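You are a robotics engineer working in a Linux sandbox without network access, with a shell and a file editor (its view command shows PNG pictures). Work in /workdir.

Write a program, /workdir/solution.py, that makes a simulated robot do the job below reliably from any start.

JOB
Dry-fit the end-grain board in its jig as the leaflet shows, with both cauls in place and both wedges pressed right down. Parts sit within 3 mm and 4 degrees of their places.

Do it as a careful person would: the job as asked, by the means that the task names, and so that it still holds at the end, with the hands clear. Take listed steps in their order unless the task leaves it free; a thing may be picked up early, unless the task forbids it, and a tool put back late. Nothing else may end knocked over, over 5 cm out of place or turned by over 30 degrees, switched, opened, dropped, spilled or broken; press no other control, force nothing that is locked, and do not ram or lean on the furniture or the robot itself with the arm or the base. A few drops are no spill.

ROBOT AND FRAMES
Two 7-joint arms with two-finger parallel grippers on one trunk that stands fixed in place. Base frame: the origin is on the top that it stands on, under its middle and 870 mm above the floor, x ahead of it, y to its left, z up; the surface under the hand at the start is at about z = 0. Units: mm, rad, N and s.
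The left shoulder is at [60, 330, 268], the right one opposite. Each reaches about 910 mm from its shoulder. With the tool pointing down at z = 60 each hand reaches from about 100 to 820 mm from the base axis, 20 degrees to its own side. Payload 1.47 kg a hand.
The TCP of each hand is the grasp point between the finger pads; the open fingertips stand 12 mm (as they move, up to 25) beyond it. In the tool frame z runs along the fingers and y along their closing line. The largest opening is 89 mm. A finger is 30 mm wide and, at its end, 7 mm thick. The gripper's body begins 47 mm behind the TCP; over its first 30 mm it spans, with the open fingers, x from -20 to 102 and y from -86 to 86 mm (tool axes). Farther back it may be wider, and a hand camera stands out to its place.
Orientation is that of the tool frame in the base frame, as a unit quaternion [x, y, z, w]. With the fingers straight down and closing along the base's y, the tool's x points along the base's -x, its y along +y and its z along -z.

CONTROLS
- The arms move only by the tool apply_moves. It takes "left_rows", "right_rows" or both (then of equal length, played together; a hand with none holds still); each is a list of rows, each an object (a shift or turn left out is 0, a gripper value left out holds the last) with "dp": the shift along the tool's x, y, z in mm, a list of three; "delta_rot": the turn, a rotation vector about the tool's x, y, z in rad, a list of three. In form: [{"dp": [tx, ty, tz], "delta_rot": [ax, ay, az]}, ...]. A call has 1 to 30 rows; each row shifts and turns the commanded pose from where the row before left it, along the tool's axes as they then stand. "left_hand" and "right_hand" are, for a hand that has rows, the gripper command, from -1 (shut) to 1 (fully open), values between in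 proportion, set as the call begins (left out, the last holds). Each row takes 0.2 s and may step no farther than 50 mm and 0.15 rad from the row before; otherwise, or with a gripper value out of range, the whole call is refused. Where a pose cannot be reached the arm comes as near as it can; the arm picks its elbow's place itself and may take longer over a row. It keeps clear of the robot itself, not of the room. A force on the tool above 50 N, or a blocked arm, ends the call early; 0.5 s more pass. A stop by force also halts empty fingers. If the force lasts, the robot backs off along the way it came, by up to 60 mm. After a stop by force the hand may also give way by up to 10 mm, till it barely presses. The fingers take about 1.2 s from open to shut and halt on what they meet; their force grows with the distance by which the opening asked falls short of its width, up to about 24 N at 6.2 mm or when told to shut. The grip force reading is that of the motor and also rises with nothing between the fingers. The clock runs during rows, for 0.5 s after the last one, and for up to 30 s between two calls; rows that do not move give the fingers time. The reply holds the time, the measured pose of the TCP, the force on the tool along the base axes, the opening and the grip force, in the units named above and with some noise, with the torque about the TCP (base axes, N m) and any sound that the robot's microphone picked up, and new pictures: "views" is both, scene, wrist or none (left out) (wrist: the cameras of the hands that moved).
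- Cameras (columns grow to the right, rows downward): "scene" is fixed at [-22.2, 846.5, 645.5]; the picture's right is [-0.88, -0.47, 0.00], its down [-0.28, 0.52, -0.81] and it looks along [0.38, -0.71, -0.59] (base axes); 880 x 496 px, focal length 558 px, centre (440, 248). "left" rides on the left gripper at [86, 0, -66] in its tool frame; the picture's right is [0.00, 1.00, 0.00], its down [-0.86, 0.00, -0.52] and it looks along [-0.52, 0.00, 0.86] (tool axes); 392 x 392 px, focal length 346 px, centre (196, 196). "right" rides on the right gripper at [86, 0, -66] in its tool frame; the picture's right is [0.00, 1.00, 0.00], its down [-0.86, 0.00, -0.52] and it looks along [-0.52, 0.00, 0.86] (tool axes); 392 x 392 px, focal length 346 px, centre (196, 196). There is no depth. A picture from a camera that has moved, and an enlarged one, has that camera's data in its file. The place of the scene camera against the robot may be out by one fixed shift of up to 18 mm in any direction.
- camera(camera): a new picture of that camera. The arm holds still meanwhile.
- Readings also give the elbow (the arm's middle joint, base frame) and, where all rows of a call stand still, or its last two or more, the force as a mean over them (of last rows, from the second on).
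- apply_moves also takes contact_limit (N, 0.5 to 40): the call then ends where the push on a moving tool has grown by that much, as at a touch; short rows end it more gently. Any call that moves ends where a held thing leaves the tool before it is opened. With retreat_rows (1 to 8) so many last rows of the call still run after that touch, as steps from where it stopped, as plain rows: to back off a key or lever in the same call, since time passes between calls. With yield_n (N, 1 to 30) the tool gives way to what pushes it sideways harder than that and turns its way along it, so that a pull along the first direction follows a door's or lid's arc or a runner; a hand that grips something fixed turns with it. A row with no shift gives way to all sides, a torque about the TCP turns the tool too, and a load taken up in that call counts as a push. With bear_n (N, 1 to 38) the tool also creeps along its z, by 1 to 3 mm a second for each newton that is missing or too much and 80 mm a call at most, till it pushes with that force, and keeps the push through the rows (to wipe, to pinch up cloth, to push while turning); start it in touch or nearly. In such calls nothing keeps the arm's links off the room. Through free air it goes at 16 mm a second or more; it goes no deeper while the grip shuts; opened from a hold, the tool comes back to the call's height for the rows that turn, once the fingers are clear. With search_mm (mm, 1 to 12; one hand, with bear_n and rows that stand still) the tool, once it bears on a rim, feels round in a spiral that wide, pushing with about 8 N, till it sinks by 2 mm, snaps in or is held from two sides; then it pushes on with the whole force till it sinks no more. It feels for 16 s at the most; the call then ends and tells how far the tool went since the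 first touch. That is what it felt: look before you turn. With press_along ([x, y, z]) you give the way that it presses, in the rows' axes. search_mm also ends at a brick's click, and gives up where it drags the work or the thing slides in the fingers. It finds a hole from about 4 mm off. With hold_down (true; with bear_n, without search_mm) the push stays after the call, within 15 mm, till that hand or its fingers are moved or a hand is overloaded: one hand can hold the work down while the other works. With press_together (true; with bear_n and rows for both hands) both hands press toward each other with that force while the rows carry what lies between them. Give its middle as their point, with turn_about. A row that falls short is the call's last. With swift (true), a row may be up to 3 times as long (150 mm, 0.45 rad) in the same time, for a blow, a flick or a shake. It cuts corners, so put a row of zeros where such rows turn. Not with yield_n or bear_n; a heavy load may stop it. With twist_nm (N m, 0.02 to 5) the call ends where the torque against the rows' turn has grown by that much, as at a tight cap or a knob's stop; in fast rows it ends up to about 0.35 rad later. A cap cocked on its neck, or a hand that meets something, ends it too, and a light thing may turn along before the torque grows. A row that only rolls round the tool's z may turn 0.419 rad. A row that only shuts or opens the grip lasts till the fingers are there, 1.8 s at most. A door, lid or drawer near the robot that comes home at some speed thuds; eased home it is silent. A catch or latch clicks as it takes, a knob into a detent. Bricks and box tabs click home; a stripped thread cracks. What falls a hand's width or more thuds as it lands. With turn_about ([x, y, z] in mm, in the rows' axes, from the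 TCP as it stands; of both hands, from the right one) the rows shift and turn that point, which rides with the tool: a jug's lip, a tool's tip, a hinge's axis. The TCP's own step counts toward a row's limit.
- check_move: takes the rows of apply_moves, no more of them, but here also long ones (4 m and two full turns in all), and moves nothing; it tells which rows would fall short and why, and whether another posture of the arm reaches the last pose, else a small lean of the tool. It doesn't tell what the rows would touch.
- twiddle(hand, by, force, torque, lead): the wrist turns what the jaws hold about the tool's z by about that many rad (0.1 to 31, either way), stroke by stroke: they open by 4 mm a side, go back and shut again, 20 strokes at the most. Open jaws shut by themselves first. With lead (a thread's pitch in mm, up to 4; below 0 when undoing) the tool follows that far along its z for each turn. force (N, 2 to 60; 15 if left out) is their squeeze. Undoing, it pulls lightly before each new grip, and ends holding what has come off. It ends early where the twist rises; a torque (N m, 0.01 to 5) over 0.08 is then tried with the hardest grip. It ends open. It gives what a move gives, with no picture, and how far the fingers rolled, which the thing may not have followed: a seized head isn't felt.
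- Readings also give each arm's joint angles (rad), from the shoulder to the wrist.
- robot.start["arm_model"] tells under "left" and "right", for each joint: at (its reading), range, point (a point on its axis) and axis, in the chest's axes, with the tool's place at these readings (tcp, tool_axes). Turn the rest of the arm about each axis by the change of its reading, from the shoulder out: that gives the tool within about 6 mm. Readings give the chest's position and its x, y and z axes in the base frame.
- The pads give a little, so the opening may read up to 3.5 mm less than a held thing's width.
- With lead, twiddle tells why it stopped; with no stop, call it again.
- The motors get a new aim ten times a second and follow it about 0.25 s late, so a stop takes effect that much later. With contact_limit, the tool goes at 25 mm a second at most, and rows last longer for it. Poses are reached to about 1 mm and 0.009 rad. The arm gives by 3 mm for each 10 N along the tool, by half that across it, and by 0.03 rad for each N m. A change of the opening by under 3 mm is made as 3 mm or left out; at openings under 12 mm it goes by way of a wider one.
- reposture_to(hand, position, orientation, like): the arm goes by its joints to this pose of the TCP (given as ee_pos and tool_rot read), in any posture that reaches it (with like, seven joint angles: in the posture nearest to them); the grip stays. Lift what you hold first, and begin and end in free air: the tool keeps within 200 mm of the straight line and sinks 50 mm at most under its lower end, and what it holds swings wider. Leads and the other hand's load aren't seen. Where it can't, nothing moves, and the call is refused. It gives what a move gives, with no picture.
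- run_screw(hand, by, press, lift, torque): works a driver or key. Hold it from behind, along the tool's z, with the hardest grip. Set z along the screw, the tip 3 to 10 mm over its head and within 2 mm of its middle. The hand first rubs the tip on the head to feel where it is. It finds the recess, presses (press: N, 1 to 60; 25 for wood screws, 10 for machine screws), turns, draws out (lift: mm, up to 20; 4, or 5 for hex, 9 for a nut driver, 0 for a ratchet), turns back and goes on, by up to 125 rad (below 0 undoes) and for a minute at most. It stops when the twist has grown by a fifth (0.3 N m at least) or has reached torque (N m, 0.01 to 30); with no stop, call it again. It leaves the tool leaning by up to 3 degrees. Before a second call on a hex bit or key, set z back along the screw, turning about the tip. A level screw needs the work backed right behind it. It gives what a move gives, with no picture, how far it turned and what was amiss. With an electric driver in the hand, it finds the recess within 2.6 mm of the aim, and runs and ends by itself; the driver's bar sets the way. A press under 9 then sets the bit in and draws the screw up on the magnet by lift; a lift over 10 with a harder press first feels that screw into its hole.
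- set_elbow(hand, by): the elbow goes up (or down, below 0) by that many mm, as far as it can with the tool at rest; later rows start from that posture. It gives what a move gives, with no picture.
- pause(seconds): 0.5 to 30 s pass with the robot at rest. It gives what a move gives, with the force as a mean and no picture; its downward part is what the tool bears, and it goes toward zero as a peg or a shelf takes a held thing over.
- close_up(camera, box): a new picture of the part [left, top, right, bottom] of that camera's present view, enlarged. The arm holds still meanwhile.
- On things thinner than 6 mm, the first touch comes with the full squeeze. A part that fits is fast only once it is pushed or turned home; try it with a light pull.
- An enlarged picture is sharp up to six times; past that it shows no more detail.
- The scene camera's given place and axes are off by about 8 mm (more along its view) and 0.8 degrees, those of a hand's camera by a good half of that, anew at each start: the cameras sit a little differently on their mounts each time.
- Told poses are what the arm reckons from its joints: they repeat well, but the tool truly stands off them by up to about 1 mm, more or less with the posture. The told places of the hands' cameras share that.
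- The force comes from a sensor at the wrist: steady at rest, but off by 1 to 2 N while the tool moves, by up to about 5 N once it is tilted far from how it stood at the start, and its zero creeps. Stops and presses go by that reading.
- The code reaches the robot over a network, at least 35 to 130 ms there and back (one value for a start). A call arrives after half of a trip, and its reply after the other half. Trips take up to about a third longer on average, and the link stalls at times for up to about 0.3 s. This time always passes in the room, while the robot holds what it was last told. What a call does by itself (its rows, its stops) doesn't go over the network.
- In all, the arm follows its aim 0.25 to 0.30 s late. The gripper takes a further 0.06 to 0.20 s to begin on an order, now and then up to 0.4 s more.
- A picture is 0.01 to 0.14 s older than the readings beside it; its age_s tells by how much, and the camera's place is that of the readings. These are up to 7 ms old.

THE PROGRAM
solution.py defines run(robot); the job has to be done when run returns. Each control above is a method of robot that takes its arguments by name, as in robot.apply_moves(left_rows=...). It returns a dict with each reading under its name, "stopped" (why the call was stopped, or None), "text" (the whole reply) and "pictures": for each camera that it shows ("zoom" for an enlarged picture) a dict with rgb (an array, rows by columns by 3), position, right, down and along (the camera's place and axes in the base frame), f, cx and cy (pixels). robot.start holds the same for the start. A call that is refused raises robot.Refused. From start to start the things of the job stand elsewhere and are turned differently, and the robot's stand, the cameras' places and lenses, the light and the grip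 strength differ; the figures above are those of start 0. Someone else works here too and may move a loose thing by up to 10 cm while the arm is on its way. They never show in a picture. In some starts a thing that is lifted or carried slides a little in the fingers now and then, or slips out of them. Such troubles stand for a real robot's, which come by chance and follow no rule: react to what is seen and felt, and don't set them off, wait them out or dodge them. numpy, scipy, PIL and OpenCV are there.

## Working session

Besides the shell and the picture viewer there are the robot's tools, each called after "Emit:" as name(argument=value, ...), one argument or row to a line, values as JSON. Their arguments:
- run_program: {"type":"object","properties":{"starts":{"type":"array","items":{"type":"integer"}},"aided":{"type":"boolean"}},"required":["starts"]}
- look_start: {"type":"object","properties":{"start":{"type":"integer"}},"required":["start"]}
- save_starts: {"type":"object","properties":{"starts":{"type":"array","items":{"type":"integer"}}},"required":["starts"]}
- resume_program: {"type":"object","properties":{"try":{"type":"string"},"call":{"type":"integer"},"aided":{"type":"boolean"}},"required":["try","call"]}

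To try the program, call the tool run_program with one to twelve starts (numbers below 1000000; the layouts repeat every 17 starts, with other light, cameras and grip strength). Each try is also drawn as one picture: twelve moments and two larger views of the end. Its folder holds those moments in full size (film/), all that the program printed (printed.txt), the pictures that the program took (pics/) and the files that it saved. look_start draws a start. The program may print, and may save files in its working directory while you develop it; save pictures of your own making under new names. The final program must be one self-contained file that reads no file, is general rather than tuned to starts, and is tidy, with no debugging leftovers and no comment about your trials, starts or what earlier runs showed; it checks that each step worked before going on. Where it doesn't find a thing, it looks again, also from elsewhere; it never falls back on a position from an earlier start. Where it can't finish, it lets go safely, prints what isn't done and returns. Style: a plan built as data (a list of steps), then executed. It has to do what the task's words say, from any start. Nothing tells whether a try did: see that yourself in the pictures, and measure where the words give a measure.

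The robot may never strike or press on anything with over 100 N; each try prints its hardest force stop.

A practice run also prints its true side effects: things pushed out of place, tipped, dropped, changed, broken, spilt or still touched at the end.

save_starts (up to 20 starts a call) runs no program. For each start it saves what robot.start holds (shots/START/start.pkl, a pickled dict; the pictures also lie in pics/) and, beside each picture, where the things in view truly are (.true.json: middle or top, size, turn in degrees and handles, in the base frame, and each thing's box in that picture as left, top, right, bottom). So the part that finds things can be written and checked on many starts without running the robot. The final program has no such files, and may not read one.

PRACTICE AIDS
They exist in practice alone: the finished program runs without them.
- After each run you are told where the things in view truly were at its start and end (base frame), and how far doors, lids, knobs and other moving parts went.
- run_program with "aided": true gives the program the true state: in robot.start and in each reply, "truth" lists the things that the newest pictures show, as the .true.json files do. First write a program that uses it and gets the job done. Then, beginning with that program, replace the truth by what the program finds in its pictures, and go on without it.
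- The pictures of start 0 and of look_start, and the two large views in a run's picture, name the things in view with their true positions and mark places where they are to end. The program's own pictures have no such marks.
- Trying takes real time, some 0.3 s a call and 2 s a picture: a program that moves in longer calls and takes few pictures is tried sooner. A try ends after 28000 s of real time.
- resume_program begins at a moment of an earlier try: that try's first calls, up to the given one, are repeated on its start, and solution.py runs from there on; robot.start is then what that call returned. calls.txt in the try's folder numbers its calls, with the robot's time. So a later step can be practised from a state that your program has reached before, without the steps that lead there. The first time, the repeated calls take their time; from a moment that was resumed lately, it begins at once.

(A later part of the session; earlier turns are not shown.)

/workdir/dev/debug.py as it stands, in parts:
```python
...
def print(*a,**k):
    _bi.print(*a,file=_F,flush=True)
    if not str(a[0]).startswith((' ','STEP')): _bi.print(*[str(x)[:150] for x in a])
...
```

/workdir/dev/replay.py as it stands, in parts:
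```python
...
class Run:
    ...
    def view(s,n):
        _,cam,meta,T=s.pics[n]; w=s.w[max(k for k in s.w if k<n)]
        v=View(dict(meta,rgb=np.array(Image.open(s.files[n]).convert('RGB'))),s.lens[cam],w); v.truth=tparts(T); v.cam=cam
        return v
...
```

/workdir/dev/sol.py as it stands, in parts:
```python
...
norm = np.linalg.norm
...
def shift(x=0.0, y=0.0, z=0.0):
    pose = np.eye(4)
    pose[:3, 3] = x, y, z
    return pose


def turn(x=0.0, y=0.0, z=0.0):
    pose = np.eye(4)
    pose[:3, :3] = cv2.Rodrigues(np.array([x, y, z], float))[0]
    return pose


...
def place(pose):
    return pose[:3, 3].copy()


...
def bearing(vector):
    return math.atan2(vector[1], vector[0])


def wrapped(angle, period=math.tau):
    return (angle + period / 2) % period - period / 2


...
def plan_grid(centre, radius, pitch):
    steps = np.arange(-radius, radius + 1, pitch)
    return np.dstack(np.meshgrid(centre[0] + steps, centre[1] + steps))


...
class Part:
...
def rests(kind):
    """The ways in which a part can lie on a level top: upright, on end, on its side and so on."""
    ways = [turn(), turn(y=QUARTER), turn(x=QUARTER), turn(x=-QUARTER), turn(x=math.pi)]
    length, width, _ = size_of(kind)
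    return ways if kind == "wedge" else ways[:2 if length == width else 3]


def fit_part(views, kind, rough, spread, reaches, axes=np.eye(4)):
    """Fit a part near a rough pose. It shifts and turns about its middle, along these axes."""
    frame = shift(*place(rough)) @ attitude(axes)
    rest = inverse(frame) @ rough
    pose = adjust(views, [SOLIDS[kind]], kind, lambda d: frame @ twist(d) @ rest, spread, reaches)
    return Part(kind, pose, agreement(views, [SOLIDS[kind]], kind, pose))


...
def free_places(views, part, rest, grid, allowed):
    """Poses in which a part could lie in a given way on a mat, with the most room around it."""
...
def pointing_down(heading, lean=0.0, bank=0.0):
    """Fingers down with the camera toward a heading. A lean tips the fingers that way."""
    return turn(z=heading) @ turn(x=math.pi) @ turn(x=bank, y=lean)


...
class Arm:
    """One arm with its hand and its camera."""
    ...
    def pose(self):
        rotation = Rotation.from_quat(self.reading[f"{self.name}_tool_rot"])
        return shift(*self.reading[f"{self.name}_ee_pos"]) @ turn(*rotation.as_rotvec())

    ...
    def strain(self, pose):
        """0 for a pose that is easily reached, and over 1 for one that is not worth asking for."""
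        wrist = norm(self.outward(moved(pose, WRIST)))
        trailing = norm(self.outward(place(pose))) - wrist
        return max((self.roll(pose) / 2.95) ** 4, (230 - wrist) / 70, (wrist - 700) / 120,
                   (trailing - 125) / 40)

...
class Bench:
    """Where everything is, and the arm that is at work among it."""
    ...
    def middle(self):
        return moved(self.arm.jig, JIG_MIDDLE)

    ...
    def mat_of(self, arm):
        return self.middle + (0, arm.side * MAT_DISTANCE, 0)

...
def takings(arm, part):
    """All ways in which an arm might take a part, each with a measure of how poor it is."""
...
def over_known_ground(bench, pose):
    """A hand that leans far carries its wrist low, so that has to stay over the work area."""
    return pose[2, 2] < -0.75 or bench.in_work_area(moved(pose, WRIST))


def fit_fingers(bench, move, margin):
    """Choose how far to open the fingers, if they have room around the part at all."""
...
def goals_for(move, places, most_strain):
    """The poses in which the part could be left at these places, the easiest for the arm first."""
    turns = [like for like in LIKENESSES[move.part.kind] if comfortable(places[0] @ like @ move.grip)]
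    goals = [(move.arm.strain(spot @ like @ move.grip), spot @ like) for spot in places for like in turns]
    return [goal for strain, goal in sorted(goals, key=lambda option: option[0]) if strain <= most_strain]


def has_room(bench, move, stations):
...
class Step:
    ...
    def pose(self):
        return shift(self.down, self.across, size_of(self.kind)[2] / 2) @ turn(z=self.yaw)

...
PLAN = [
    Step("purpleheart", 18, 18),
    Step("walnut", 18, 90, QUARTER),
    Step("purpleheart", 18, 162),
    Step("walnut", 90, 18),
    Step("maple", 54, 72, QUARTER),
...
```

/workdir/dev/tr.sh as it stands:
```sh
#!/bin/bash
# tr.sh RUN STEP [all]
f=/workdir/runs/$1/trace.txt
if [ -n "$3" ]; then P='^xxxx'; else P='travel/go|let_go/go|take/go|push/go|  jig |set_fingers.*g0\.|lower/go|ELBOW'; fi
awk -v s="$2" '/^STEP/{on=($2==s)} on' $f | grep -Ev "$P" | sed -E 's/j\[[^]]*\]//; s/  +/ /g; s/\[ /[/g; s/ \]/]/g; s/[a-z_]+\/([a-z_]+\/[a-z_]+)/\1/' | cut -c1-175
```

```bash
cd /workdir; dev/tr.sh 016_start47 16 | grep -Ev "^ \.[0-9]+ t.*(carry|views_of|set_fingers)|review:" | head -64
```

```text
STEP 16 wedge call 765 t1184
 plan cpu 0.6 None
 plan cpu 0.6 None
 plan cpu 0.1 right wedg [323.8 -165.5 14.2] y128.4 t96 s0.95 grip [-11.6 -22.3 -0.] w46/60 pick [-49.9 -29. 6.6] put [364.5 -331.2 36.] [-60. 60.2 -0.]
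 @779 take: wedg [323. -164. 14.8] y127.6 t97 s0.83 | true [323.0, -164.0, 16.0] y39.0 t82 err [-0. -0. -1.2]
 .782 t1205 take/feel r n8 [328. -174.7 38.5] F[-0.6 -0.9 0.4] w60.8 g0.4 row 8 (right hand): TOUCH 
 .787 t1215 lower/feel r n3 [352.1 -309.6 126.6] F[0.3 0.1 0.2] w46.0 g27.0 
 .788 t1220 lower/feel r n30 [352.5 -310. 48.6] F[0.5 0.2 0.7] w46.0 g27.5 row 21 (right hand): TOUCH 
STEP 16 wedge call 790 t1223
 plan cpu 0.4 None
 plan cpu 0.1 right wedg [364.5 -331.2 36.] y-150.0 t90 s1.00 grip [-32.7 0. 12.4] w20/40 pick [-150. -29.8 -0.] put [382.5 -331.2 32.] [-60. 60.2 -0.]
 @804 take: wedg [364.5 -330.7 35.5] y-139.2 t90 s0.60 | true [364.0, -330.0, 36.0] y-60.0 t90 err [0.5 -0.7 -0.5]
 .807 t1246 take/feel r n7 [353.7 -336.9 68.3] F[-0.1 -0.3 0.2] w40.4 g0.1 
 .812 t1257 lower/feel r n5 [366. -302.6 120.2] F[0.4 0.2 0.3] w18.4 g27.8 
 .813 t1262 lower/feel r n30 [367.7 -304.3 44.5] F[0.5 0.2 1.2] w18.4 g28.1 row 21 (right hand): TOUCH 
STEP 16 wedge call 815 t1264
 plan cpu 0.0 right wedg [382.5 -331.2 32.] y-60.0 t0 s1.00 grip [0. 0. 32.] w20/40 pick [-60. 0. -0.] put [212.1 69. 43.] [89.6 0. -0.]
 @819 take: wedg [384.8 -333.2 32.] y-61.0 t0 s0.61 | true [384.0, -332.0, 32.0] y29.0 t180 err [0.8 -1.2 -0.]
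 .822 t1273 take/feel r n7 [385. -332.7 64.7] F[0.1 -0.3 0.] w39.6 g0.0 
 @825 look_in_hand: wedg [208.2 67.4 113.4] y89.6 t2 s0.65 | true [207.0, 67.0, 113.0] y179.0 t179 err [1.2 0.4 0.4]
 .827 t1284 lower/feel r n13 [211.2 69.8 104.7] F[0.2 -0.3 -0.2] w15.6 g28.3 
 .828 t1287 put_wedge/feel r n26 [212.4 69.6 100.4] F[0.2 -0.4 0.7] w15.6 g28.2 row 10 (right hand): TOUCH 
 .829 t1304 fetch/put_wedge r n5 [206.8 73.2 99.4] F[-1.4 -2.6 9.7] w15.6 g27.9 {'the right tool went since the first touch': [-5.6, 3.1, -0.9]}
 TEXT ['the right tool went since the first touch: [-5.6, 3.1, -0.9]']
Looking again: the wedge does not find its slot
 .832 t1315 lower/feel r n30 [385.3 -334.6 64.4] F[-0.3 0.1 0.3] w15.6 g28.1 row 21 (right hand): TOUCH 
 @844 scan [206.8 73.2 99.4] 290 cpu 0.7
STEP 16 wedge call 853 t1343
 plan cpu 0.0 right wedg [384.8 -333.2 32.] y-61.0 t0 s1.00 grip [0. 0. 32.] w20/40 pick [-61. 0. -0.] put [211. 67.1 43.] [89.6 0. -0.]
 @856 take: wedg [387. -333.4 32.] y-61.6 t0 s0.61 | true [386.0, -332.0, 32.0] y29.0 t180 err [1. -1.4 -0.]
 .859 t1352 take/feel r n8 [386.7 -333.3 64.1] F[0.1 0.1 -0.1] w40.0 g0.1 
 @862 look_in_hand: wedg [207.3 66. 109.2] y90.0 t1 s0.76 | true [206.0, 65.0, 109.0] y180.0 t179 err [1.3 1. 0.2]
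 .864 t1363 lower/feel r n12 [211.1 68. 105.2] F[-0.3 0.2 -0.5] w15.6 g28.0 
 .865 t1365 put_wedge/feel r n26 [212.2 69. 100.2] F[0. -0.2 0.8] w15.6 g28.3 row 10 (right hand): TOUCH 
 .866 t1383 fetch/put_wedge r n5 [211.4 67.9 99.] F[1.6 -1.6 7.2] w15.9 g28.1 {'the right tool went since the first touch': [-1.0, -1.2, -0.9]}
 TEXT ['the right tool went since the first touch: [-1.0, -1.2, -0.9]']
Looking again: the wedge does not find its slot
 .869 t1394 lower/feel r n30 [386. -335.6 64.3] F[-0.3 0.1 0.4] w15.9 g27.6 row 22 (right hand): TOUCH 
 @881 scan [211.4 67.9 99.] 290 cpu 1.2
STEP 16 wedge call 890 t1422
 plan cpu 0.0 right wedg [387. -333.4 32.] y-61.6 t0 s1.00 grip [0. 0. 32.] w20/40 pick [-61.6 0. -0.] put [211. 67.1 43.] [89.6 0. -0.]
 @893 take: wedg [387.5 -334.1 32.] y-62.5 t0 s0.63 | true [386.0, -333.0, 32.0] y28.0 t180 err [1.5 -1.1 -0.]
 .896 t1430 take/feel r n8 [387.2 -334.2 63.9] F[0. 0. -0.2] w40.4 g0.1 
 @899 look_in_hand: wedg [208.1 65.5 109.7] y89.9 t2 s0.75 | true [207.0, 65.0, 109.0] y179.0 t180 err [1.1 0.5 0.7]
 .901 t1442 lower/feel r n12 [211.2 68.5 103.4] F[0.1 0.1 -0.4] w15.6 g28.1 
 .902 t1444 put_wedge/feel r n25 [211.6 69.2 99.5] F[0.2 0.1 0.4] w15.6 g28.2 row 9 (right hand): TOUCH 
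 .903 t1462 fetch/put_wedge r n5 [212.4 69.5 98.9] F[1.6 1.1 8.] w15.9 g28.2 {'the right tool went since the first touch': [0.9, -0.8, -0.9]}
 TEXT ['the right tool went since the first touch: [0.9, -0.8, -0.9]']
Looking again: the wedge does not find its slot
 .907 t1470 lower/feel r n1 [386.5 -336.7 138.2] F[-0.4 -0.1 -0.3] w15.9 g27.7 
 .908 t1475 lower/feel r n30 [387.2 -335.6 63.8] F[-0.3 -0.2 0.7] w15.9 g28.7 row 22 (right hand): TOUCH 
 @920 scan [212.4 69.5 98.9] 290 cpu 1.3
STEP 16 wedge call 942 t1520
 plan cpu 0.0 right wedg [387.5 -334.1 32.] y-62.5 t0 s1.00 grip [0. 0. 32.] w20/40 pick [-62.5 0. -0.] put [210.7 67.4 43.] [89.6 0. -0.]
 @946 take: wedg [389. -333.9 32.] y-63.6 t0 s0.63 | true [388.0, -332.0, 32.0] y27.0 t180 err [1. -1.9 -0.]
 .949 t1534 take/feel r n7 [388.8 -333.7 63.7] F[-0.3 0. 0.] w40.0 g0.0 
 @952 look_in_hand: wedg [208. 65.7 108.7] y89.9 t3 s0.77 | true [206.0, 65.0, 108.0] y179.0 t177 err [2. 0.7 0.7]
 .954 t1545 lower/feel r n12 [210.4 69.4 107.5] F[-0.2 -0.1 -0.3] w15.2 g27.9 
 .955 t1547 put_wedge/feel r n26 [210.8 70.6 103.7] F[0. 0.1 0.4] w15.2 g27.8 row 8 (right hand): TOUCH 
 .956 t1564 fetch/put_wedge r n5 [213.2 71.5 102.] F[-0.7 1.8 5.7] w15.6 g28.4 {'the right tool went since the first touch': [2.6, 0.5, -1.9]}
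 TEXT ['the right tool went since the first touch: [2.6, 0.5, -1.9]']
Looking again: the wedge does not find its slot
 .959 t1572 lower/feel r n1 [389.2 -336.6 143.3] F[-0.1 -0.2 -0.4] w15.2 g27.2 
 .960 t1576 lower/feel r n30 [388. -335.8 68.4] F[0. -0.1 0.5] w15.2 g28.7 row 20 (right hand): TOUCH 
```

```bash
cd /workdir; dev/tr.sh 016_start35 6 | grep -Ev "^ \.[0-9]+ t.*(carry|views_of|set_fingers|take/feel)|review:|check" | head -40
```

```text
STEP 6 padauk call 287 t447
 plan cpu 0.0 left pada [432.9 258.3 23.] y47.2 t0 s0.82 grip [0. 0. 22.4] w36/56 pick [47.2 0. -0.] put [327. -82. 34.] [-90. 0. -0.]
 @290 take: pada [433.1 258.2 23.] y45.4 t0 s0.89 | true [433.0, 258.0, 23.0] y-45.0 t0 err [0.1 0.2 0.]
 .298 t463 lower/feel l n11 [313.5 -73.5 92.4] F[0.1 0. -0.2] w35.9 g28.1 
Looking again: FIXTURE 6
 @310 scan [304. -68.2 113.4] 290 cpu 2.0
 pada [318.1 -118.9 35.9] y-82.7 t90 s0.78 | true [318.0, -119.0, 38.0] y-27.0 t90 err [0.1 0.1 -2.1]
STEP 6 padauk call 320 t492
 plan cpu 0.9 None
 plan cpu 1.2 None
 plan cpu 0.0 right pada [318.1 -118.9 35.9] y-82.7 t90 s0.78 grip [-26.4 0. 0.] w36/56 pick [62.6 -0.4 -0.3] put [327.5 -494.2 27.] [-30. 0. -0.]
 @334 take: pada [318. -118.9 35.4] y-126.4 t89 s0.99 | true [318.0, -119.0, 38.0] y-27.0 t90 err [-0. 0.1 -2.6]
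 .341 t531 lower/feel r n29 [327.8 -493.5 50.9] F[-0.4 -0.5 0.] w35.9 g27.7 row 23 (right hand): TOUCH 
STEP 6 padauk call 343 t534
 plan cpu 0.8 None
 plan cpu 0.8 None
 plan cpu 0.0 right pada [327.5 -494.2 27.] y150.0 t90 s1.00 grip [-26.4 0. -0.] w36/50 pick [-30. -0. -0.] put [327.5 -494.2 27.] [-30. -0. -0.]
 @357 take: pada [328. -493.7 26.4] y-46.3 t89 s0.96 | true [328.0, -494.0, 27.0] y-120.0 t90 err [0. 0.3 -0.6]
 .364 t564 lower/feel r n29 [327.9 -494.8 52.7] F[-0.2 -0.3 0.2] w35.9 g28.0 row 20 (right hand): TOUCH 
STEP 6 padauk call 366 t567
 plan cpu 1.0 None
 plan cpu 1.0 None
 plan cpu 0.0 right pada [327.5 -494.2 27.] y150.0 t90 s1.00 grip [-26.4 0. 0.] w36/50 pick [-30. 0. 0.] put [251.5 -502.2 27.] [-30. 0. -0.]
 @379 take: pada [328.3 -494.8 26.5] y-33.7 t92 s0.96 | true [328.0, -495.0, 27.0] y-120.0 t90 err [0.3 0.2 -0.5]
 .386 t596 lower/feel r n29 [251.8 -502.7 53.3] F[-0.1 -0.4 0.2] w35.9 g28.6 row 21 (right hand): TOUCH 
STEP 6 padauk call 388 t599
 plan cpu 1.1 None
 plan cpu 1.2 None
 plan cpu 0.0 right pada [251.5 -502.2 27.] y150.0 t90 s1.00 grip [-26.4 0. -7.] w36/44 pick [-30. -0. -0.] put [327.5 -494.2 27.] [-30. -0. -0.]
 @401 take: pada [251.1 -502.8 26.6] y-35.2 t88 s0.96 | true [251.0, -503.0, 27.0] y-120.0 t90 err [0.1 0.2 -0.4]
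 .408 t629 lower/feel r n29 [321. -490.9 52.9] F[0.1 -0.2 0.2] w35.9 g28.1 row 20 (right hand): TOUCH 
STEP 6 padauk call 410 t632
 plan cpu 1.1 None
 plan cpu 0.9 None
 plan cpu 0.0 right pada [327.5 -494.2 27.] y150.0 t90 s1.00 grip [-26.4 0. 0.] w36/50 pick [-30. 0. 0.] put [327.5 -494.2 27.] [-30. 0. -0.]
 @424 take: pada [327. -494.4 26.4] y-39.0 t91 s0.96 | true [327.0, -494.0, 27.0] y-120.0 t90 err [0. -0.4 -0.6]
 .431 t662 lower/feel r n29 [327.8 -494.8 52.6] F[-0.1 -0.5 0.1] w35.9 g27.6 row 22 (right hand): TOUCH 
STEP 6 padauk call 433 t665
 plan cpu 1.1 None
 plan cpu 0.9 None
```

```bash
cd /workdir; grep -l "plan_move" dev/t*.py; cat dev/resume.py; cat dev/t13.py | head -50; cat dev/draw.py; grep -n "check" runs/016_start35/trace.txt | sed -n 1,30p | cut -c1-200
```

```text
_arm_init=Arm.__init__
def _init(s,robot,name):
    robot.start.setdefault('arm_model',{'left':{'point':[[60,330,0]]},'right':{'point':[[60,-330,0]]}})
    if name+'_ee_pos' not in robot.start: robot.start.update({k:v for k,v in robot.pause(seconds=0.5).items() if k!='pictures'})
    robot.start.setdefault('pictures',{}).setdefault(name,dict(position=[0,0,0],right=[1,0,0],down=[0,1,0],along=[0,0,1]))
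    _arm_init(s,robot,name)
Arm.__init__=_init
def _survey(b):
    for a,(n,j,L) in zip(b.arms,_R['arms']):
        a.jig=j; a.lens.__dict__.update(L)
        if n==_R['arm']: b.arm=a
    b.loose=[Part(*p) for p in _R['loose']]; b.fitted={PLAN[i]:p for i,p in _R['fitted']}
    b.home={s for s in b.fitted if PLAN.index(s)<_R['step']}
Bench.survey=_survey
_sl=steps_left
def steps_left(b): return [s for s in _sl(b) if PLAN.index(s)<=_LAST]
from replay import *
from draw import tile
a=[]
for d,n in (('11',491),('13',438),('2',440),('16',485)):
    R=Run('runs/014_start'+d); v=R.view(n); m=max(re.findall(rf'@{n} \w+: wedg \[(.*?)\] y(\S+) t(\S+) s([\d.]+)',R.txt),key=lambda x:float(x[3]))
    p=np.array(m[0].split(),float); t=min(v.truth,key=lambda q:norm(place(q.pose)-p))
    nominal=shift(*place(t.pose))@turn(z=math.radians(float(m[1])))
    a.append(tile(v,'wedge',nominal,size=400,fill=1.25))
    print([x for x in R.pics[n][3] if 'wedge' in x['name']][0])
cv2.imwrite('/tmp/m13.png',np.hstack(a))
from sol import *
def tile(v,kind,pose,size=330,reach=3,belief=False,solids=None,fill=1.5):
    solids=solids or [SOLIDS[kind]]
    q=v.project(np.concatenate(solids),pose).clip(0,392); c=(q.min(0)+q.max(0))/2; S=size/(np.ptp(q,axis=0).max()*fill+1)
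    M=np.array([[S,0,size/2-S*c[0]],[0,S,size/2-S*c[1]]])
    src=(255*(v.rgb[...,::-1]/255)**.7).astype(np.uint8) if not belief else cv2.cvtColor((v.belief[kind]*255).astype(np.uint8),cv2.COLOR_GRAY2BGR)
    im=cv2.warpAffine(src,M,(size,size),flags=cv2.INTER_CUBIC)
    T=lambda p:((p-c)*S+size/2)
    for s in solids: cv2.polylines(im,[cv2.convexHull((T(v.project(s,pose))*16).astype(np.int32))],True,(255,255,0),1,cv2.LINE_AA,4)
    m=find_marks(v,solids,pose,kind,reach)
    for p,w in zip(m.pixels,m.weights): cv2.circle(im,tuple(T(p).round().astype(int)),2,(0,int(255*w),int(255*(1-w))),-1)
    return im
```

```bash
cd /workdir; dev/tr.sh 016_start50 14 | grep -Ev "^ \.[0-9]+ t.*(carry|views_of)|review:|check" | head -75
```

```text
STEP 14 caul call 637 t918
 plan cpu 0.7 None
STEP 14 caul call 637 t918
 plan cpu 0.6 None
 plan cpu 0.7 None
 plan cpu 0.7 None
 plan cpu 0.0 right caul [332.1 -176.5 15.7] y154.2 t86 s0.93 grip [-14. -22.8 -0.] w26/34 pick [-25.8 0.1 -4.1] put [338.4 -196.8 17.] [0. -0. 0.]
 @650 take: caul [331.8 -176.2 15.8] y154.6 t88 s0.95 | true [332.0, -176.0, 17.0] y-25.0 t90 err [-0.2 -0.2 -1.2]
 .653 t939 take/feel r n8 [345.1 -181.6 37.7] F[0.4 -0.2 0.5] w34.4 g0.1 
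 .654 t940 take/set_fingers r n1 [345. -181.7 37.6] F[0.2 -0.3 0.3] w25.9 g28.1 
 .657 t948 lower/feel r n26 [353. -196.2 37.9] F[0.3 -0.2 0.6] w25.9 g27.8 row 19 (right hand): TOUCH 
STEP 14 caul call 659 t950
 plan cpu 0.7 None
 plan cpu 0.8 None
 plan cpu 0.7 None
 plan cpu 0.0 right caul [338.4 -196.8 17.] y180.0 t90 s1.00 grip [-14. 22.8 -0.] w26/46 pick [-0. -0. -0.] put [276.4 -196.8 17.] [-0. -0. -0.]
 @672 take: caul [339.7 -196.3 16.6] y179.8 t90 s0.98 | true [339.0, -196.0, 17.0] y0.0 t90 err [0.7 -0.3 -0.4]
 .675 t970 take/feel r n8 [354.2 -196.1 38.6] F[0.3 -0.1 0.6] w46.2 g0.1 
 .676 t972 take/set_fingers r n1 [354.2 -196.1 38.7] F[0.4 -0.4 1.2] w25.9 g27.9 
 .679 t979 lower/feel r n26 [291.2 -195.5 38.7] F[0. -0.5 0.7] w25.9 g27.6 row 18 (right hand): TOUCH 
STEP 14 caul call 681 t982
 plan cpu 0.7 None
 plan cpu 0.6 None
 plan cpu 0.6 None
 plan cpu 0.0 right caul [276.4 -196.8 17.] y180.0 t90 s1.00 grip [-14. -22.8 -0.] w26/46 pick [-0. -0. 0.] put [330.4 -190.8 17.] [0. -0. 0.]
 @694 take: caul [276.6 -199. 16.6] y179.8 t90 s0.98 | true [276.0, -199.0, 17.0] y0.0 t90 err [0.6 0. -0.4]
 .697 t1001 take/feel r n8 [290.8 -198.3 42.8] F[0.3 -0.2 1.] w45.5 g0.1 row 8 (right hand): TOUCH 
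Looking again: something is in the way of the fingers at the caul
 @707 scan [290.8 -198.3 42.8] 290 cpu 2.3
 caul [276.2 -198.9 16.] y-0.1 t88 s0.97 | true [276.0, -199.0, 17.0] y0.0 t90 err [0.2 0.1 -1.]
 wedg [219. -281.3 32.] y-175.7 t0 s0.97 | true [219.0, -281.0, 32.0] y-86.0 t0 err [0. -0.3 0.]
STEP 14 caul call 707 t1012
 plan cpu 0.6 None
 plan cpu 0.6 None
 plan cpu 0.6 None
 plan cpu 0.0 right caul [276.2 -198.9 16.] y-0.1 t88 s0.97 grip [14. -22.8 0.] w26/46 pick [-0.1 0.3 1.9] put [338.4 -200.8 17.] [0. 0. -0.]
 @720 take: caul [276.7 -198.8 16.] y-0.2 t89 s0.99 | true [276.0, -199.0, 17.0] y0.0 t90 err [0.7 0.2 -1.]
 .723 t1034 take/feel r n8 [290.8 -199.5 38.2] F[-0.2 1.2 0.9] w45.9 g0.1 
 .724 t1036 take/set_fingers r n1 [290.8 -199.6 38.1] F[0.7 -0.6 0.6] w25.9 g28.0 
 .727 t1043 lower/feel r n26 [352.9 -200.3 38.1] F[0.4 -0.6 0.9] w25.9 g27.8 row 18 (right hand): TOUCH 
STEP 14 caul call 729 t1045
 plan cpu 0.6 None
 plan cpu 0.6 None
 plan cpu 0.7 None
 plan cpu 0.0 right caul [338.4 -200.8 17.] y0.0 t90 s1.00 grip [14. 22.8 0.] w26/46 pick [0. 0. -0.] put [338.4 -200.8 17.] [0. 0. 0.]
 @742 take: caul [337.9 -200.7 16.7] y0.1 t90 s0.99 | true [337.0, -201.0, 17.0] y0.0 t90 err [0.9 0.3 -0.3]
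 .745 t1065 take/feel r n8 [351.8 -200.6 39.2] F[0.5 -0.6 0.6] w45.5 g0.1 
 .746 t1066 take/set_fingers r n1 [351.8 -199.7 39.] F[0.4 -0.5 2.] w25.9 g27.7 
 .749 t1073 lower/feel r n26 [352.8 -198.9 39.3] F[0.3 -0.5 0.9] w25.9 g28.1 row 18 (right hand): TOUCH 
STEP 14 caul call 751 t1076
 plan cpu 0.6 None
 plan cpu 0.7 None
 plan cpu 0.6 None
 plan cpu 0.0 right caul [338.4 -200.8 17.] y0.0 t90 s1.00 grip [14. -22.8 0.] w26/46 pick [0. 0. -0.] put [338.4 -200.8 17.] [0. 0. -0.]
 @765 take: caul [339.1 -199.1 16.7] y0.0 t90 s0.99 | true [338.0, -199.0, 17.0] y0.0 t90 err [1.1 -0.1 -0.3]
 .768 t1097 take/feel r n8 [352.7 -198.6 38.5] F[0.7 -0.6 0.4] w45.9 g0.1 
 .769 t1098 take/set_fingers r n1 [352.7 -198.6 38.6] F[0.6 -0.5 0.5] w25.9 g27.4 
 .772 t1105 lower/feel r n26 [352.8 -199.6 38.9] F[0.6 -0.5 0.9] w25.9 g27.3 row 18 (right hand): TOUCH 
STEP 14 caul call 774 t1108
 plan cpu 0.7 None
 plan cpu 0.6 None
 plan cpu 0.7 None
 plan cpu 0.0 right caul [338.4 -200.8 17.] y0.0 t90 s1.00 grip [14. 22.8 0.] w26/46 pick [0. 0. -0.] put [338.4 -200.8 17.] [0. 0. 0.]
 @787 take: caul [337.9 -200.1 16.6] y-0.2 t90 s0.99 | true [337.0, -200.0, 17.0] y0.0 t90 err [0.9 -0.1 -0.4]
 .790 t1127 take/feel r n8 [351.3 -200.2 39.8] F[0.5 -0.6 0.7] w45.5 g0.1 
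 .791 t1129 take/set_fingers r n1 [351.2 -200.2 39.8] F[0.4 -0.7 0.7] w25.9 g27.8 
 .794 t1135 lower/feel r n26 [351.4 -200.4 39.7] F[0.3 -0.8 1.1] w25.9 g27.7 row 18 (right hand): TOUCH 
STEP 14 caul call 796 t1138
 plan cpu 0.8 None
 plan cpu 0.6 None
 plan cpu 0.6 None
 plan cpu 0.0 right caul [338.4 -200.8 17.] y0.0 t90 s1.00 grip [14. -22.8 0.] w26/46 pick [0. 0. -0.] put [338.4 -200.8 17.] [0. 0. -0.]
 @810 take: caul [337.9 -200.6 16.6] y-0.5 t90 s0.98 | true [337.0, -200.0, 17.0] y0.0 t90 err [0.9 -0.6 -0.4]
 .813 t1159 take/feel r n7 [352.3 -201.4 39.3] F[0.5 -0.5 0.5] w45.9 g0.1 
 .814 t1160 take/set_fingers r n1 [352.3 -201.4 39.3] F[0.5 -0.4 0.5] w25.9 g28.0 
```

```bash
cd /workdir; cat > dev/fake.py <<'E'
from replay import *
def fake(R,n):
    st=R.states[n]; b=Bench.__new__(Bench); b.arms=[]
    for name,j,L in st['arms']:
        a=Arm.__new__(Arm); a.name=name; a.side=1 if name=='left' else -1; a.shoulder=np.array([60,330*a.side,268.]); a.jig=j; a.lens=R.lens[name]
        a.rest=shift(330,a.side*500,300)@pointing_down(0)
        a.reading={name+'_tool_rot':[0,1,0,0],name+'_ee_pos':[330,a.side*400,300],name+'_joint angles':[0]*7}
        a.reaches=lambda *g:True
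        b.arms.append(a)
        if name==st['arm']: b.arm=a
    b.use=lambda arm:(setattr(b,'arm',arm),arm)[1]
    b.loose=[Part(*p) for p in st['loose']]; b.fitted={PLAN[i]:p for i,p in st['fitted']}; b.home=set(b.fitted); b.held=None; b.setbacks=0
    return b
def next_views(R,n,k=3): return [R.view(m) for m in sorted(R.pics) if m>n][:k] if False else [R.view(m) for m in [m for m in sorted(R.pics) if m>n][:k]]
E
cat > dev/t16.py <<'E'
from fake import *
ims=[]
for d,n,kind in (('35',343,'padauk'),('50',729,'caul')):
    R=Run('runs/016_start'+d); b=fake(R,n); views=next_views(R,n); arm=b.arm
    part=[p for p in b.loose if p.kind==kind][0]
    print(d,[(p.kind[:4],place(p.pose)[:2].round()) for p in b.loose if p.pose[1,3]<b.middle[1]],b.middle)
    grid=plan_grid(b.mat_of(arm),200,2); handy=norm(grid-arm.shoulder[:2],axis=2)>235
    for rest in rests(kind):
        pl=free_places(views,part,rest,grid,handy)
        print(' places',[(tuple(place(p)[:2].round().astype(int).tolist())) for p in pl])
        why=Counter()
        for c,m in takings(arm,part):
            if arm.strain(m.pick)>1: why['pstrain']+=1; continue
            gs=goals_for(m,pl,99)
            if not gs: why['noturn']+=1; continue
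            if not fit_fingers(b,m,1.0): why['fingers']+=1; continue
            for m.goal in gs:
                s=m.goal@m.grip
                why['strain' if arm.strain(s)>1 else 'ground' if not over_known_ground(b,s) else 'room' if not has_room(b,m,[s]) else 'ok']+=1
        print('  ',dict(why))
    ims.append(np.hstack([v.rgb[...,::-1] for v in views]))
cv2.imwrite('/tmp/a.png',np.vstack(ims))
E
export OMP_NUM_THREADS=1 OPENBLAS_NUM_THREADS=1; python3 dev/t16.py
```

```text
35 [('wedg', array([ 291., -447.])), ('caul', array([ 368., -393.])), ('cher', array([ 207., -395.])), ('caul', array([ 423., -391.])), ('wedg', array([ 308., -301.])), ('purp', array([ 212., -468.])), ('purp', array([ 180., -266.])), ('waln', array([ 257., -614.])), ('waln', array([ 384., -613.])), ('mapl', array([ 452., -577.])), ('pada', array([ 327., -494.]))] [309.46 -98.21  20.06]
 places [(319, -390), (329, -500), (313, -386), (333, -494), (311, -392), (327, -494), (319, -390), (329, -500), (313, -386), (333, -494), (311, -392), (327, -494)]
   {'pstrain': 72, 'noturn': 156, 'fingers': 12}
 places [(319, -388), (331, -498), (313, -388), (333, -494), (313, -394), (329, -496), (315, -388), (329, -502), (313, -386), (331, -496), (313, -392), (327, -494)]
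   {'pstrain': 72, 'fingers': 134, 'room': 284, 'ok': 510, 'ground': 56, 'strain': 62}
50 [('waln', array([ 384., -512.])), ('waln', array([ 259., -514.])), ('mapl', array([ 474., -504.])), ('wedg', array([ 321., -408.])), ('wedg', array([ 219., -281.])), ('caul', array([ 338., -201.]))] [310.45   1.24  20.03]
 places [(280, -201), (342, -201), (296, -295), (354, -261), (330, -289), (344, -357)]
   {'pstrain': 8, 'noturn': 180}
 places [(384, -393), (378, -227), (388, -389), (380, -229), (396, -389), (396, -231), (396, -391), (396, -229), (396, -389), (396, -231), (388, -231), (378, -391)]
   {'pstrain': 8, 'fingers': 48, 'noturn': 132}
 places [(276, -201), (338, -201), (330, -291), (342, -359)]
   {'pstrain': 8, 'fingers': 48, 'ok': 836, 'room': 204, 'strain': 16}[ WARN:0@4.004] global loadsave.cpp:1063 imwrite_ Unsupported depth image for selected encoder is fallbacked to CV_8U.
```

View /tmp/a.png

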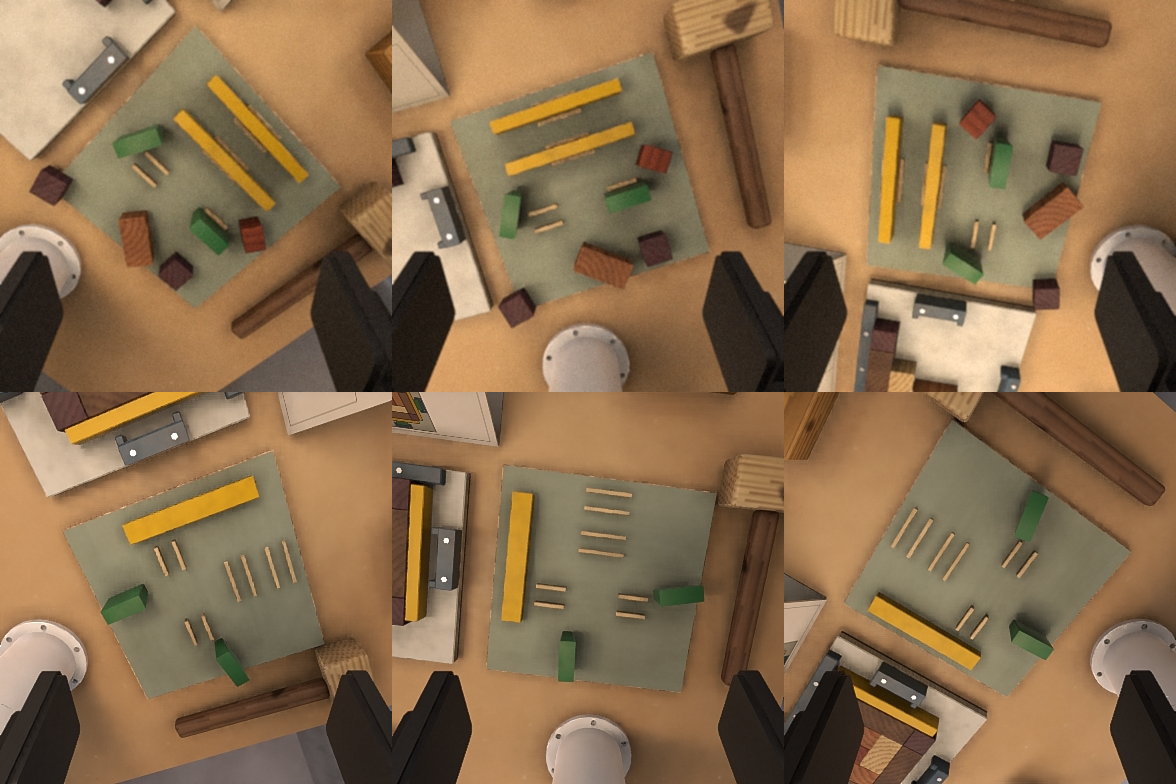

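```bash
cd /workdir; cat > dev/t17.py <<'E'
from replay import *
rows=[]
for d in sorted(glob.glob('runs/01[456]_start*')):
    R=Run(d)
    for n,xyz,yaw,t,s in re.findall(r'@(\d+) take: wedg \[(.*?)\] y(\S+) t(\S+) s([\d.]+)',R.txt):
        if t!='0': continue
        n=int(n); v=R.view(n); p=np.array(xyz.split(),float); pose=shift(*p)@turn(z=math.radians(float(yaw)))
        tr=[q for q in v.truth if q.kind=='wedge' and norm(place(q.pose)-p)<10]
        a,b=(fit_part([v],'wedge',pose@turn(z=y),(10,10,0,0,0,.25),(10,7,5,3,2)).score for y in (0,math.pi))
        ok=tr and (abs(wrapped(bearing(tr[0].pose[:,0])-bearing(pose[:,0])))<1, tr[0].tilt)
        endon=abs(v.tool[:3,0]@pose[:3,0])
        rows.append((a-b,d[5:],n,a,b,ok,endon))
rows.sort(key=lambda r:r[0]); print(len(rows))
for r in rows[:26]+[r for r in rows[26:] if r[5] and not r[5][0]]: print('%.2f %s @%d %.2f %.2f %s endon %.1f'%r)
for e in (0,1): print(e,np.percentile([r[0] for r in rows if (r[6]>.5)==e and r[3]>.7],[0,10,50,90]),np.percentile([r[3] for r in rows if (r[6]>.5)==e and not(r[5] and r[5][1])],[0,10,50,90]))
E
export OMP_NUM_THREADS=1 OPENBLAS_NUM_THREADS=1; python3 dev/t17.py
```

```text
92
0.02 014_start8 @875 0.58 0.56 [] endon 1.0
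0.04 016_start47 @1184 0.62 0.58 (True, 180) endon 1.0
0.06 016_start47 @819 0.61 0.55 (True, 180) endon 1.0
0.07 014_start8 @862 0.36 0.29 [] endon 0.0
0.07 016_start47 @1224 0.63 0.56 (True, 180) endon 1.0
0.08 016_start47 @893 0.63 0.55 (True, 180) endon 1.0
0.08 016_start47 @1100 0.64 0.56 (True, 180) endon 1.0
0.08 016_start47 @1146 0.62 0.53 (True, 180) endon 1.0
0.09 016_start47 @1022 0.63 0.54 (True, 180) endon 1.0
0.09 016_start47 @1143 0.63 0.54 (True, 180) endon 1.0
0.09 016_start47 @856 0.61 0.52 (True, 180) endon 1.0
0.09 016_start47 @946 0.63 0.53 (True, 180) endon 1.0
0.09 016_start47 @1103 0.63 0.54 (True, 180) endon 1.0
0.10 016_start47 @1060 0.64 0.54 (True, 180) endon 1.0
0.10 016_start47 @985 0.63 0.54 (True, 180) endon 1.0
0.10 014_start15 @491 0.34 0.24 [] endon 1.0
0.11 014_start15 @553 0.35 0.24 [] endon 1.0
0.14 016_start39 @1266 0.89 0.75 [] endon 1.0
0.18 016_start41 @708 0.92 0.74 (True, 0) endon 1.0
0.18 015_start20 @462 0.87 0.69 (True, 0) endon 1.0
0.18 014_start8 @799 0.83 0.65 [] endon 1.0
0.20 016_start46 @633 0.93 0.73 [] endon 1.0
0.20 014_start6 @424 0.92 0.72 (True, 0) endon 1.0
0.20 016_start46 @657 0.97 0.77 (True, 0) endon 1.0
0.20 015_start31 @436 0.95 0.75 (True, 0) endon 0.0
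0.20 014_start5 @459 0.80 0.60 (True, 0) endon 0.0
0 [0.2  0.2  0.23 0.27] [0.36 0.72 0.89 0.98]
1 [0.14 0.2  0.27 0.29] [0.34 0.9  0.95 0.97]
```

```bash
cd /workdir; grep -E "STEP 1[56]|wedg|Looking" runs/014_start15/trace.txt | grep -v review | sed -E 's/  +/ /g' | cut -c1-170 | head -40; echo; grep -E "STEP 1[56]|wedg|Looking" runs/015_start15/trace.txt | grep -v review | sed -E 's/  +/ /g' | cut -c1-170 | head -20; echo;  grep -E "@(799|862|875) " runs/014_start8/trace.txt | sed -E 's/  +/ /g' | cut -c1-170
```

```text
 wedg [ 289.5 -294.4 32. ] y90.3 t0 s0.97 | true [290.0, -295.0, 32.0] y180.0 t0 err [-0.5 0.6 0. ]
 wedg [ 336.3 -374.4 20. ] y-90.9 t76 s0.92 | true [290.0, -295.0, 32.0] y180.0 t0 err [ 46.3 -79.4 -12. ]
STEP 15 wedge call 428 t644
 plan cpu 0.0 right wedg [ 289.5 -294.4 32. ] y90.3 t0 s0.97 grip [-0. 0. 32.] w20/40 pick [-89.7 -0. -0. ] put [ 325.2 -147.5 43.1] [-0.2 -0. -0. ]
 @431 take: wedg [ 288.9 -295. 32. ] y90.2 t0 s0.94 | true [289.0, -295.0, 32.0] y-180.0 t0 err [-0.1 0. 0. ]
 @437 look_in_hand: wedg [ 326.7 -149. 91.7] y179.5 t2 s0.92 | true [326.0, -150.0, 92.0] y-90.0 t2 err [ 0.7 1. -0.3]
 .440 t666 fetch/put_wedge/feel r n16 [ 326.5 -147.4 91.7] F[0.5 1.6 0.5] w19.6 g27.9 j[ 0.5 -0.2 0.1 2.7 0.1 0.7 0.5] row 7 (right hand): TOUCH 
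 .441 t667 put_wedge/let_go/set_fingers r n1 [ 326. -148.8 91.6] F[-0.3 0.3 -0.1] w44.0 g0.0 j[ 0.5 -0.2 0.1 2.7 0.1 0.7 0.5] 
 .442 t669 put_wedge/let_go/go r n4 [ 325.7 -148.7 116.1] F[-0.1 0.3 -0.2] w44.0 g0.1 j[ 0.5 -0.3 0.1 2.7 0.1 0.8 0.5] 
 @445 inspect: wedg [ 327.8 -147.7 58.2] y-178.9 t1 s0.55 | true [328.0, -148.0, 52.0] y-89.0 t23 err [-0.2 0.3 6.2]
 .446 t671 settle_wedge/travel/go r n3 [ 326.7 -148.3 117.5] F[-0.3 0.3 0. ] w17.9 g1.7 j[ 0.5 -0.3 0.1 2.7 0.1 0.8 0.6] 
 .447 t672 do_step/settle_wedge/set_fingers r n1 [ 327.1 -148.4 117.4] F[-0.2 0.2 0.1] w0.0 g21.3 j[ 0.5 -0.3 0.1 2.7 0.1 0.7 0.6] 
 .448 t674 do_step/settle_wedge/feel r n21 [ 327.8 -147.9 107.1] F[-0.2 0.4 0.4] w0.0 g20.5 j[ 0.5 -0.3 0.1 2.7 0.1 0.7 0.6] row 5 (right hand): TOUCH 
 .449 t678 do_step/settle_wedge r n15 [ 328.8 -146.7 90. ] F[-10.7 -8.1 34.5] w0.0 g21.9 j[ 0.5 -0.2 0.2 2.7 0.1 0.6 0.6] 
 .450 t678 do_step/settle_wedge/go r n2 [ 325.6 -149. 103.3] F[-0.3 0.5 -0.4] w0.0 g20.3 j[ 0.5 -0.3 0.1 2.7 0.1 0.7 0.6] 
 .451 t680 do_step/settle_wedge/go r n2 [ 326.3 -147. 117.8] F[-0.5 0.1 -0.2] w0.0 g20.3 j[ 0.5 -0.3 0.1 2.7 0.1 0.8 0.6] 
 .452 t684 do_step/settle_wedge/feel r n21 [ 327.2 -147.5 90.4] F[-0.2 0.3 0.3] w0.0 g20.5 j[ 0.5 -0.2 0.2 2.7 0.1 0.6 0.6] row 20 (right hand): TOUCH 
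STEP 16 wedge call 452 t684
 wedg [ 334.3 -374.3 18.1] y-90.2 t74 s0.96 | true [327.0, -148.0, 43.0] y-90.0 t0 err [ 7.3 -226.3 -24.9]
 plan cpu 0.0 right wedg [ 334.3 -374.3 18.1] y-90.2 t74 s0.96 grip [ 0. -17.3 11. ] w54/74 pick [ -0.2 -13.6 0. ] put [ 377.6 -275.1 32. ] [60. 60.2 -0. ]
 @476 take: wedg [ 334.9 -374. 18.6] y-90.2 t74 s0.98 | true [327.0, -148.0, 43.0] y-90.0 t0 err [ 7.9 -226. -24.4]
 @482 look_in_hand: wedg [ 380.3 -270.2 123.3] y-30.0 t12 s0.99 | true [327.0, -148.0, 43.0] y-90.0 t0 err [ 53.3 -122.2 80.3]
 plan cpu 0.0 right wedg [ 377.8 -274.4 30.9] y-30.1 t0 s1.00 grip [ 0. 0. 32.] w20/40 pick [-30.1 0.1 0.1] put [211.5 -29.5 43.1] [89.8 0. -0. ]
 @491 take: wedg [ 379.1 -272.7 30.9] y-33.4 t0 s0.34 | true [327.0, -148.0, 43.0] y-90.0 t0 err [ 52.1 -124.7 -12.1]
Looking again: the wedge is not where it was seen
 wedg [ 384. -263.2 14.8] y-30.1 t85 s0.99 | true [327.0, -148.0, 43.0] y-90.0 t0 err [ 57. -115.2 -28.2]
 plan cpu 0.0 right wedg [ 384. -263.2 14.8] y-30.1 t85 s0.99 grip [ 0. -21.4 0. ] w46/66 pick [-30.1 0.9 5.3] put [ 353.9 -435.3 19. ] [-30. 0. -0.]
 @513 take: wedg [ 384.5 -262.9 15.4] y-30.3 t84 s0.99 | true [327.0, -148.0, 43.0] y-90.0 t0 err [ 57.5 -114.9 -27.6]
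 @519 look_in_hand: wedg [ 353.8 -435.3 100.9] y-30.1 t90 s0.99 | true [327.0, -148.0, 43.0] y-90.0 t0 err [ 26.8 -287.3 57.9]
 plan cpu 0.1 right wedg [ 354.6 -435.6 17.9] y-30.1 t90 s1.00 grip [ 0. -21.3 11. ] w54/74 pick [ 59.8 -29.5 -0.3] put [ 373.9 -275.3 32. ] [60. 60.2 -0. ]
 @537 take: wedg [ 353.9 -433.3 15.8] y-29.8 t84 s0.95 | true [327.0, -148.0, 43.0] y-90.0 t0 err [ 26.9 -285.3 -27.2]
 @543 look_in_hand: wedg [ 374.2 -274.9 125.7] y-29.9 t0 s0.43 | true [327.0, -148.0, 43.0] y-90.0 t0 err [ 47.2 -126.9 82.7]
 @543 look_in_hand: wedg [ 376.6 -270.9 125.8] y-29.9 t12 s0.57 | true [327.0, -148.0, 43.0] y-90.0 t0 err [ 49.6 -122.9 82.8]
 @543 look_in_hand: wedg [ 372.6 -277.7 127.8] y-29.9 t12 s0.49 | true [327.0, -148.0, 43.0] y-90.0 t0 err [ 45.6 -129.7 84.8]
 @543 look_in_hand: wedg [ 377.3 -269.6 125.1] y-29.8 t14 s0.98 | true [327.0, -148.0, 43.0] y-90.0 t0 err [ 50.3 -121.6 82.1]
 plan cpu 0.0 right wedg [ 374. -275.5 30.6] y-30.1 t0 s1.00 grip [ 0. 0. 32.] w20/40 pick [-30.1 -0. 0. ] put [211.6 -29.5 43.1] [89.8 0. -0. ]
 @553 take: wedg [ 375.3 -273.6 30.6] y-34.1 t0 s0.34 | true [327.0, -148.0, 43.0] y-90.0 t0 err [ 48.3 -125.6 -12.4]
Looking again: the wedge is not where it was seen
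 wedg [ 380.7 -263.9 14.9] y-30.4 t84 s0.99 | true [327.0, -148.0, 43.0] y-90.0 t0 err [ 53.7 -115.9 -28.1]
 plan cpu 0.0 right wedg [ 380.7 -263.9 14.9] y-30.4 t84 s0.99 grip [ 0. -20.2 -0. ] w54/74 pick [59.6 6.5 -1.1] put [ 386.1 -271.3 19. ] [-0. 0. 0.]

 wedg [ 289.3 -294.7 32. ] y90.2 t0 s0.98 | true [290.0, -295.0, 32.0] y180.0 t0 err [-0.7 0.3 0. ]
 wedg [ 335.1 -375.2 22.5] y88.6 t91 s0.93 | true [290.0, -295.0, 32.0] y180.0 t0 err [ 45.1 -80.2 -9.5]
STEP 15 wedge call 416 t636
 wedg [ 289.5 -294.4 32. ] y89.5 t0 s0.97 | true [290.0, -295.0, 32.0] y-180.0 t0 err [-0.5 0.6 0. ]
 wedg [ 335.7 -374.5 18.9] y-89.6 t74 s0.96 | true [290.0, -295.0, 32.0] y-180.0 t0 err [ 45.7 -79.5 -13.1]
 plan cpu 0.0 right wedg [ 289.5 -294.4 32. ] y89.5 t0 s0.97 grip [-0. 0. 32.] w20/40 pick [-90.5 -0. -0. ] put [ 325.3 -147.8 43.1] [-0.2 -0. -0. ]
 @430 take: wedg [ 289.9 -295. 32. ] y90.0 t0 s0.94 | true [290.0, -295.0, 32.0] y-180.0 t0 err [-0.1 0. 0. ]
 @436 look_in_hand: wedg [ 326.1 -148.2 80.7] y179.7 t0 s0.90 | true [326.0, -149.0, 81.0] y-90.0 t1 err [ 0.1 0.8 -0.3]
 .439 t669 fetch/put_wedge/feel r n26 [ 325.6 -146.9 77.2] F[2.7 0.9 0.9] w19.6 g28.0 j[ 0.2 -0.2 0.5 2.8 0.2 0.6 0.5] 
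 .440 t670 put_wedge/let_go/set_fingers r n1 [ 324.6 -147.4 76.2] F[-0.3 0.5 0. ] w44.5 g0.0 j[ 0.2 -0.2 0.5 2.8 0.2 0.6 0.5] 
 .441 t671 put_wedge/let_go/go r n4 [ 324.9 -146.8 100.8] F[-0.1 0.3 -0.1] w44.5 g0.0 j[ 0.2 -0.3 0.5 2.7 0.2 0.7 0.4] 
 @444 inspect: wedg [ 326.9 -147.2 44.6] y-179.9 t2 s0.93 | true [326.0, -148.0, 43.0] y-90.0 t0 err [0.9 0.8 1.6]
 .445 t674 settle_wedge/travel/go r n3 [ 326.8 -147.5 105.1] F[-0.3 0.2 -0.1] w0.0 g21.2 j[ 0.2 -0.3 0.5 2.7 0.2 0.7 0.4] 
 .446 t675 advance/settle_wedge/set_fingers r n1 [ 326.8 -147.4 105.1] F[-0.4 0.3 -0.1] w0.0 g22.8 j[ 0.2 -0.3 0.5 2.7 0.2 0.7 0.4] 
 .447 t679 advance/settle_wedge/feel r n18 [ 327.4 -146.7 90.4] F[-0.2 0.3 0.4] w0.0 g22.7 j[ 0.2 -0.3 0.5 2.7 0.2 0.7 0.5] row 16 (right hand): TOUCH 
 .448 t683 advance/settle_wedge r n15 [ 329.5 -146. 90.1] F[-10. -4.7 33.6] w0.0 g22.0 j[ 0.2 -0.3 0.5 2.7 0.2 0.6 0.5] 
 .449 t684 advance/settle_wedge r n2 [ 327. -147.5 97. ] F[-0.6 0.2 -0.4] w0.0 g22.8 j[ 0.2 -0.3 0.5 2.7 0.2 0.7 0.4] 
 .450 t687 advance/settle_wedge/feel r n11 [ 327.8 -146.7 90.3] F[-0.3 0.2 0.4] w0.0 g23.3 j[ 0.2 -0.3 0.5 2.7 0.2 0.7 0.5] row 10 (right hand): TOUCH 
STEP 16 wedge call 450 t687
 plan cpu 0.0 right wedg [ 335.7 -374.5 18.9] y-89.6 t74 s0.96 grip [ 0. -17.3 11. ] w54/74 pick [ 0.3 -13.8 -0.4] put [ 379.8 -275.2 32. ] [60. 60.2 -0. ]

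 @799 take: wedg [ 289.2 -505.4 37.5] y91.5 t0 s0.83 | true [303.0, -318.0, 32.0] y-154.0 t0 err [ -13.8 -187.4 5.5]
 @862 take: wedg [ 332.9 -239.7 61.8] y-2.2 t0 s0.43 | true [302.0, -318.0, 32.0] y-154.0 t0 err [30.9 78.3 29.8]
 @875 take: wedg [ 338.5 -248.6 57.8] y179.0 t0 s0.58 | true [302.0, -318.0, 32.0] y-154.0 t0 err [36.5 69.4 25.8]
```

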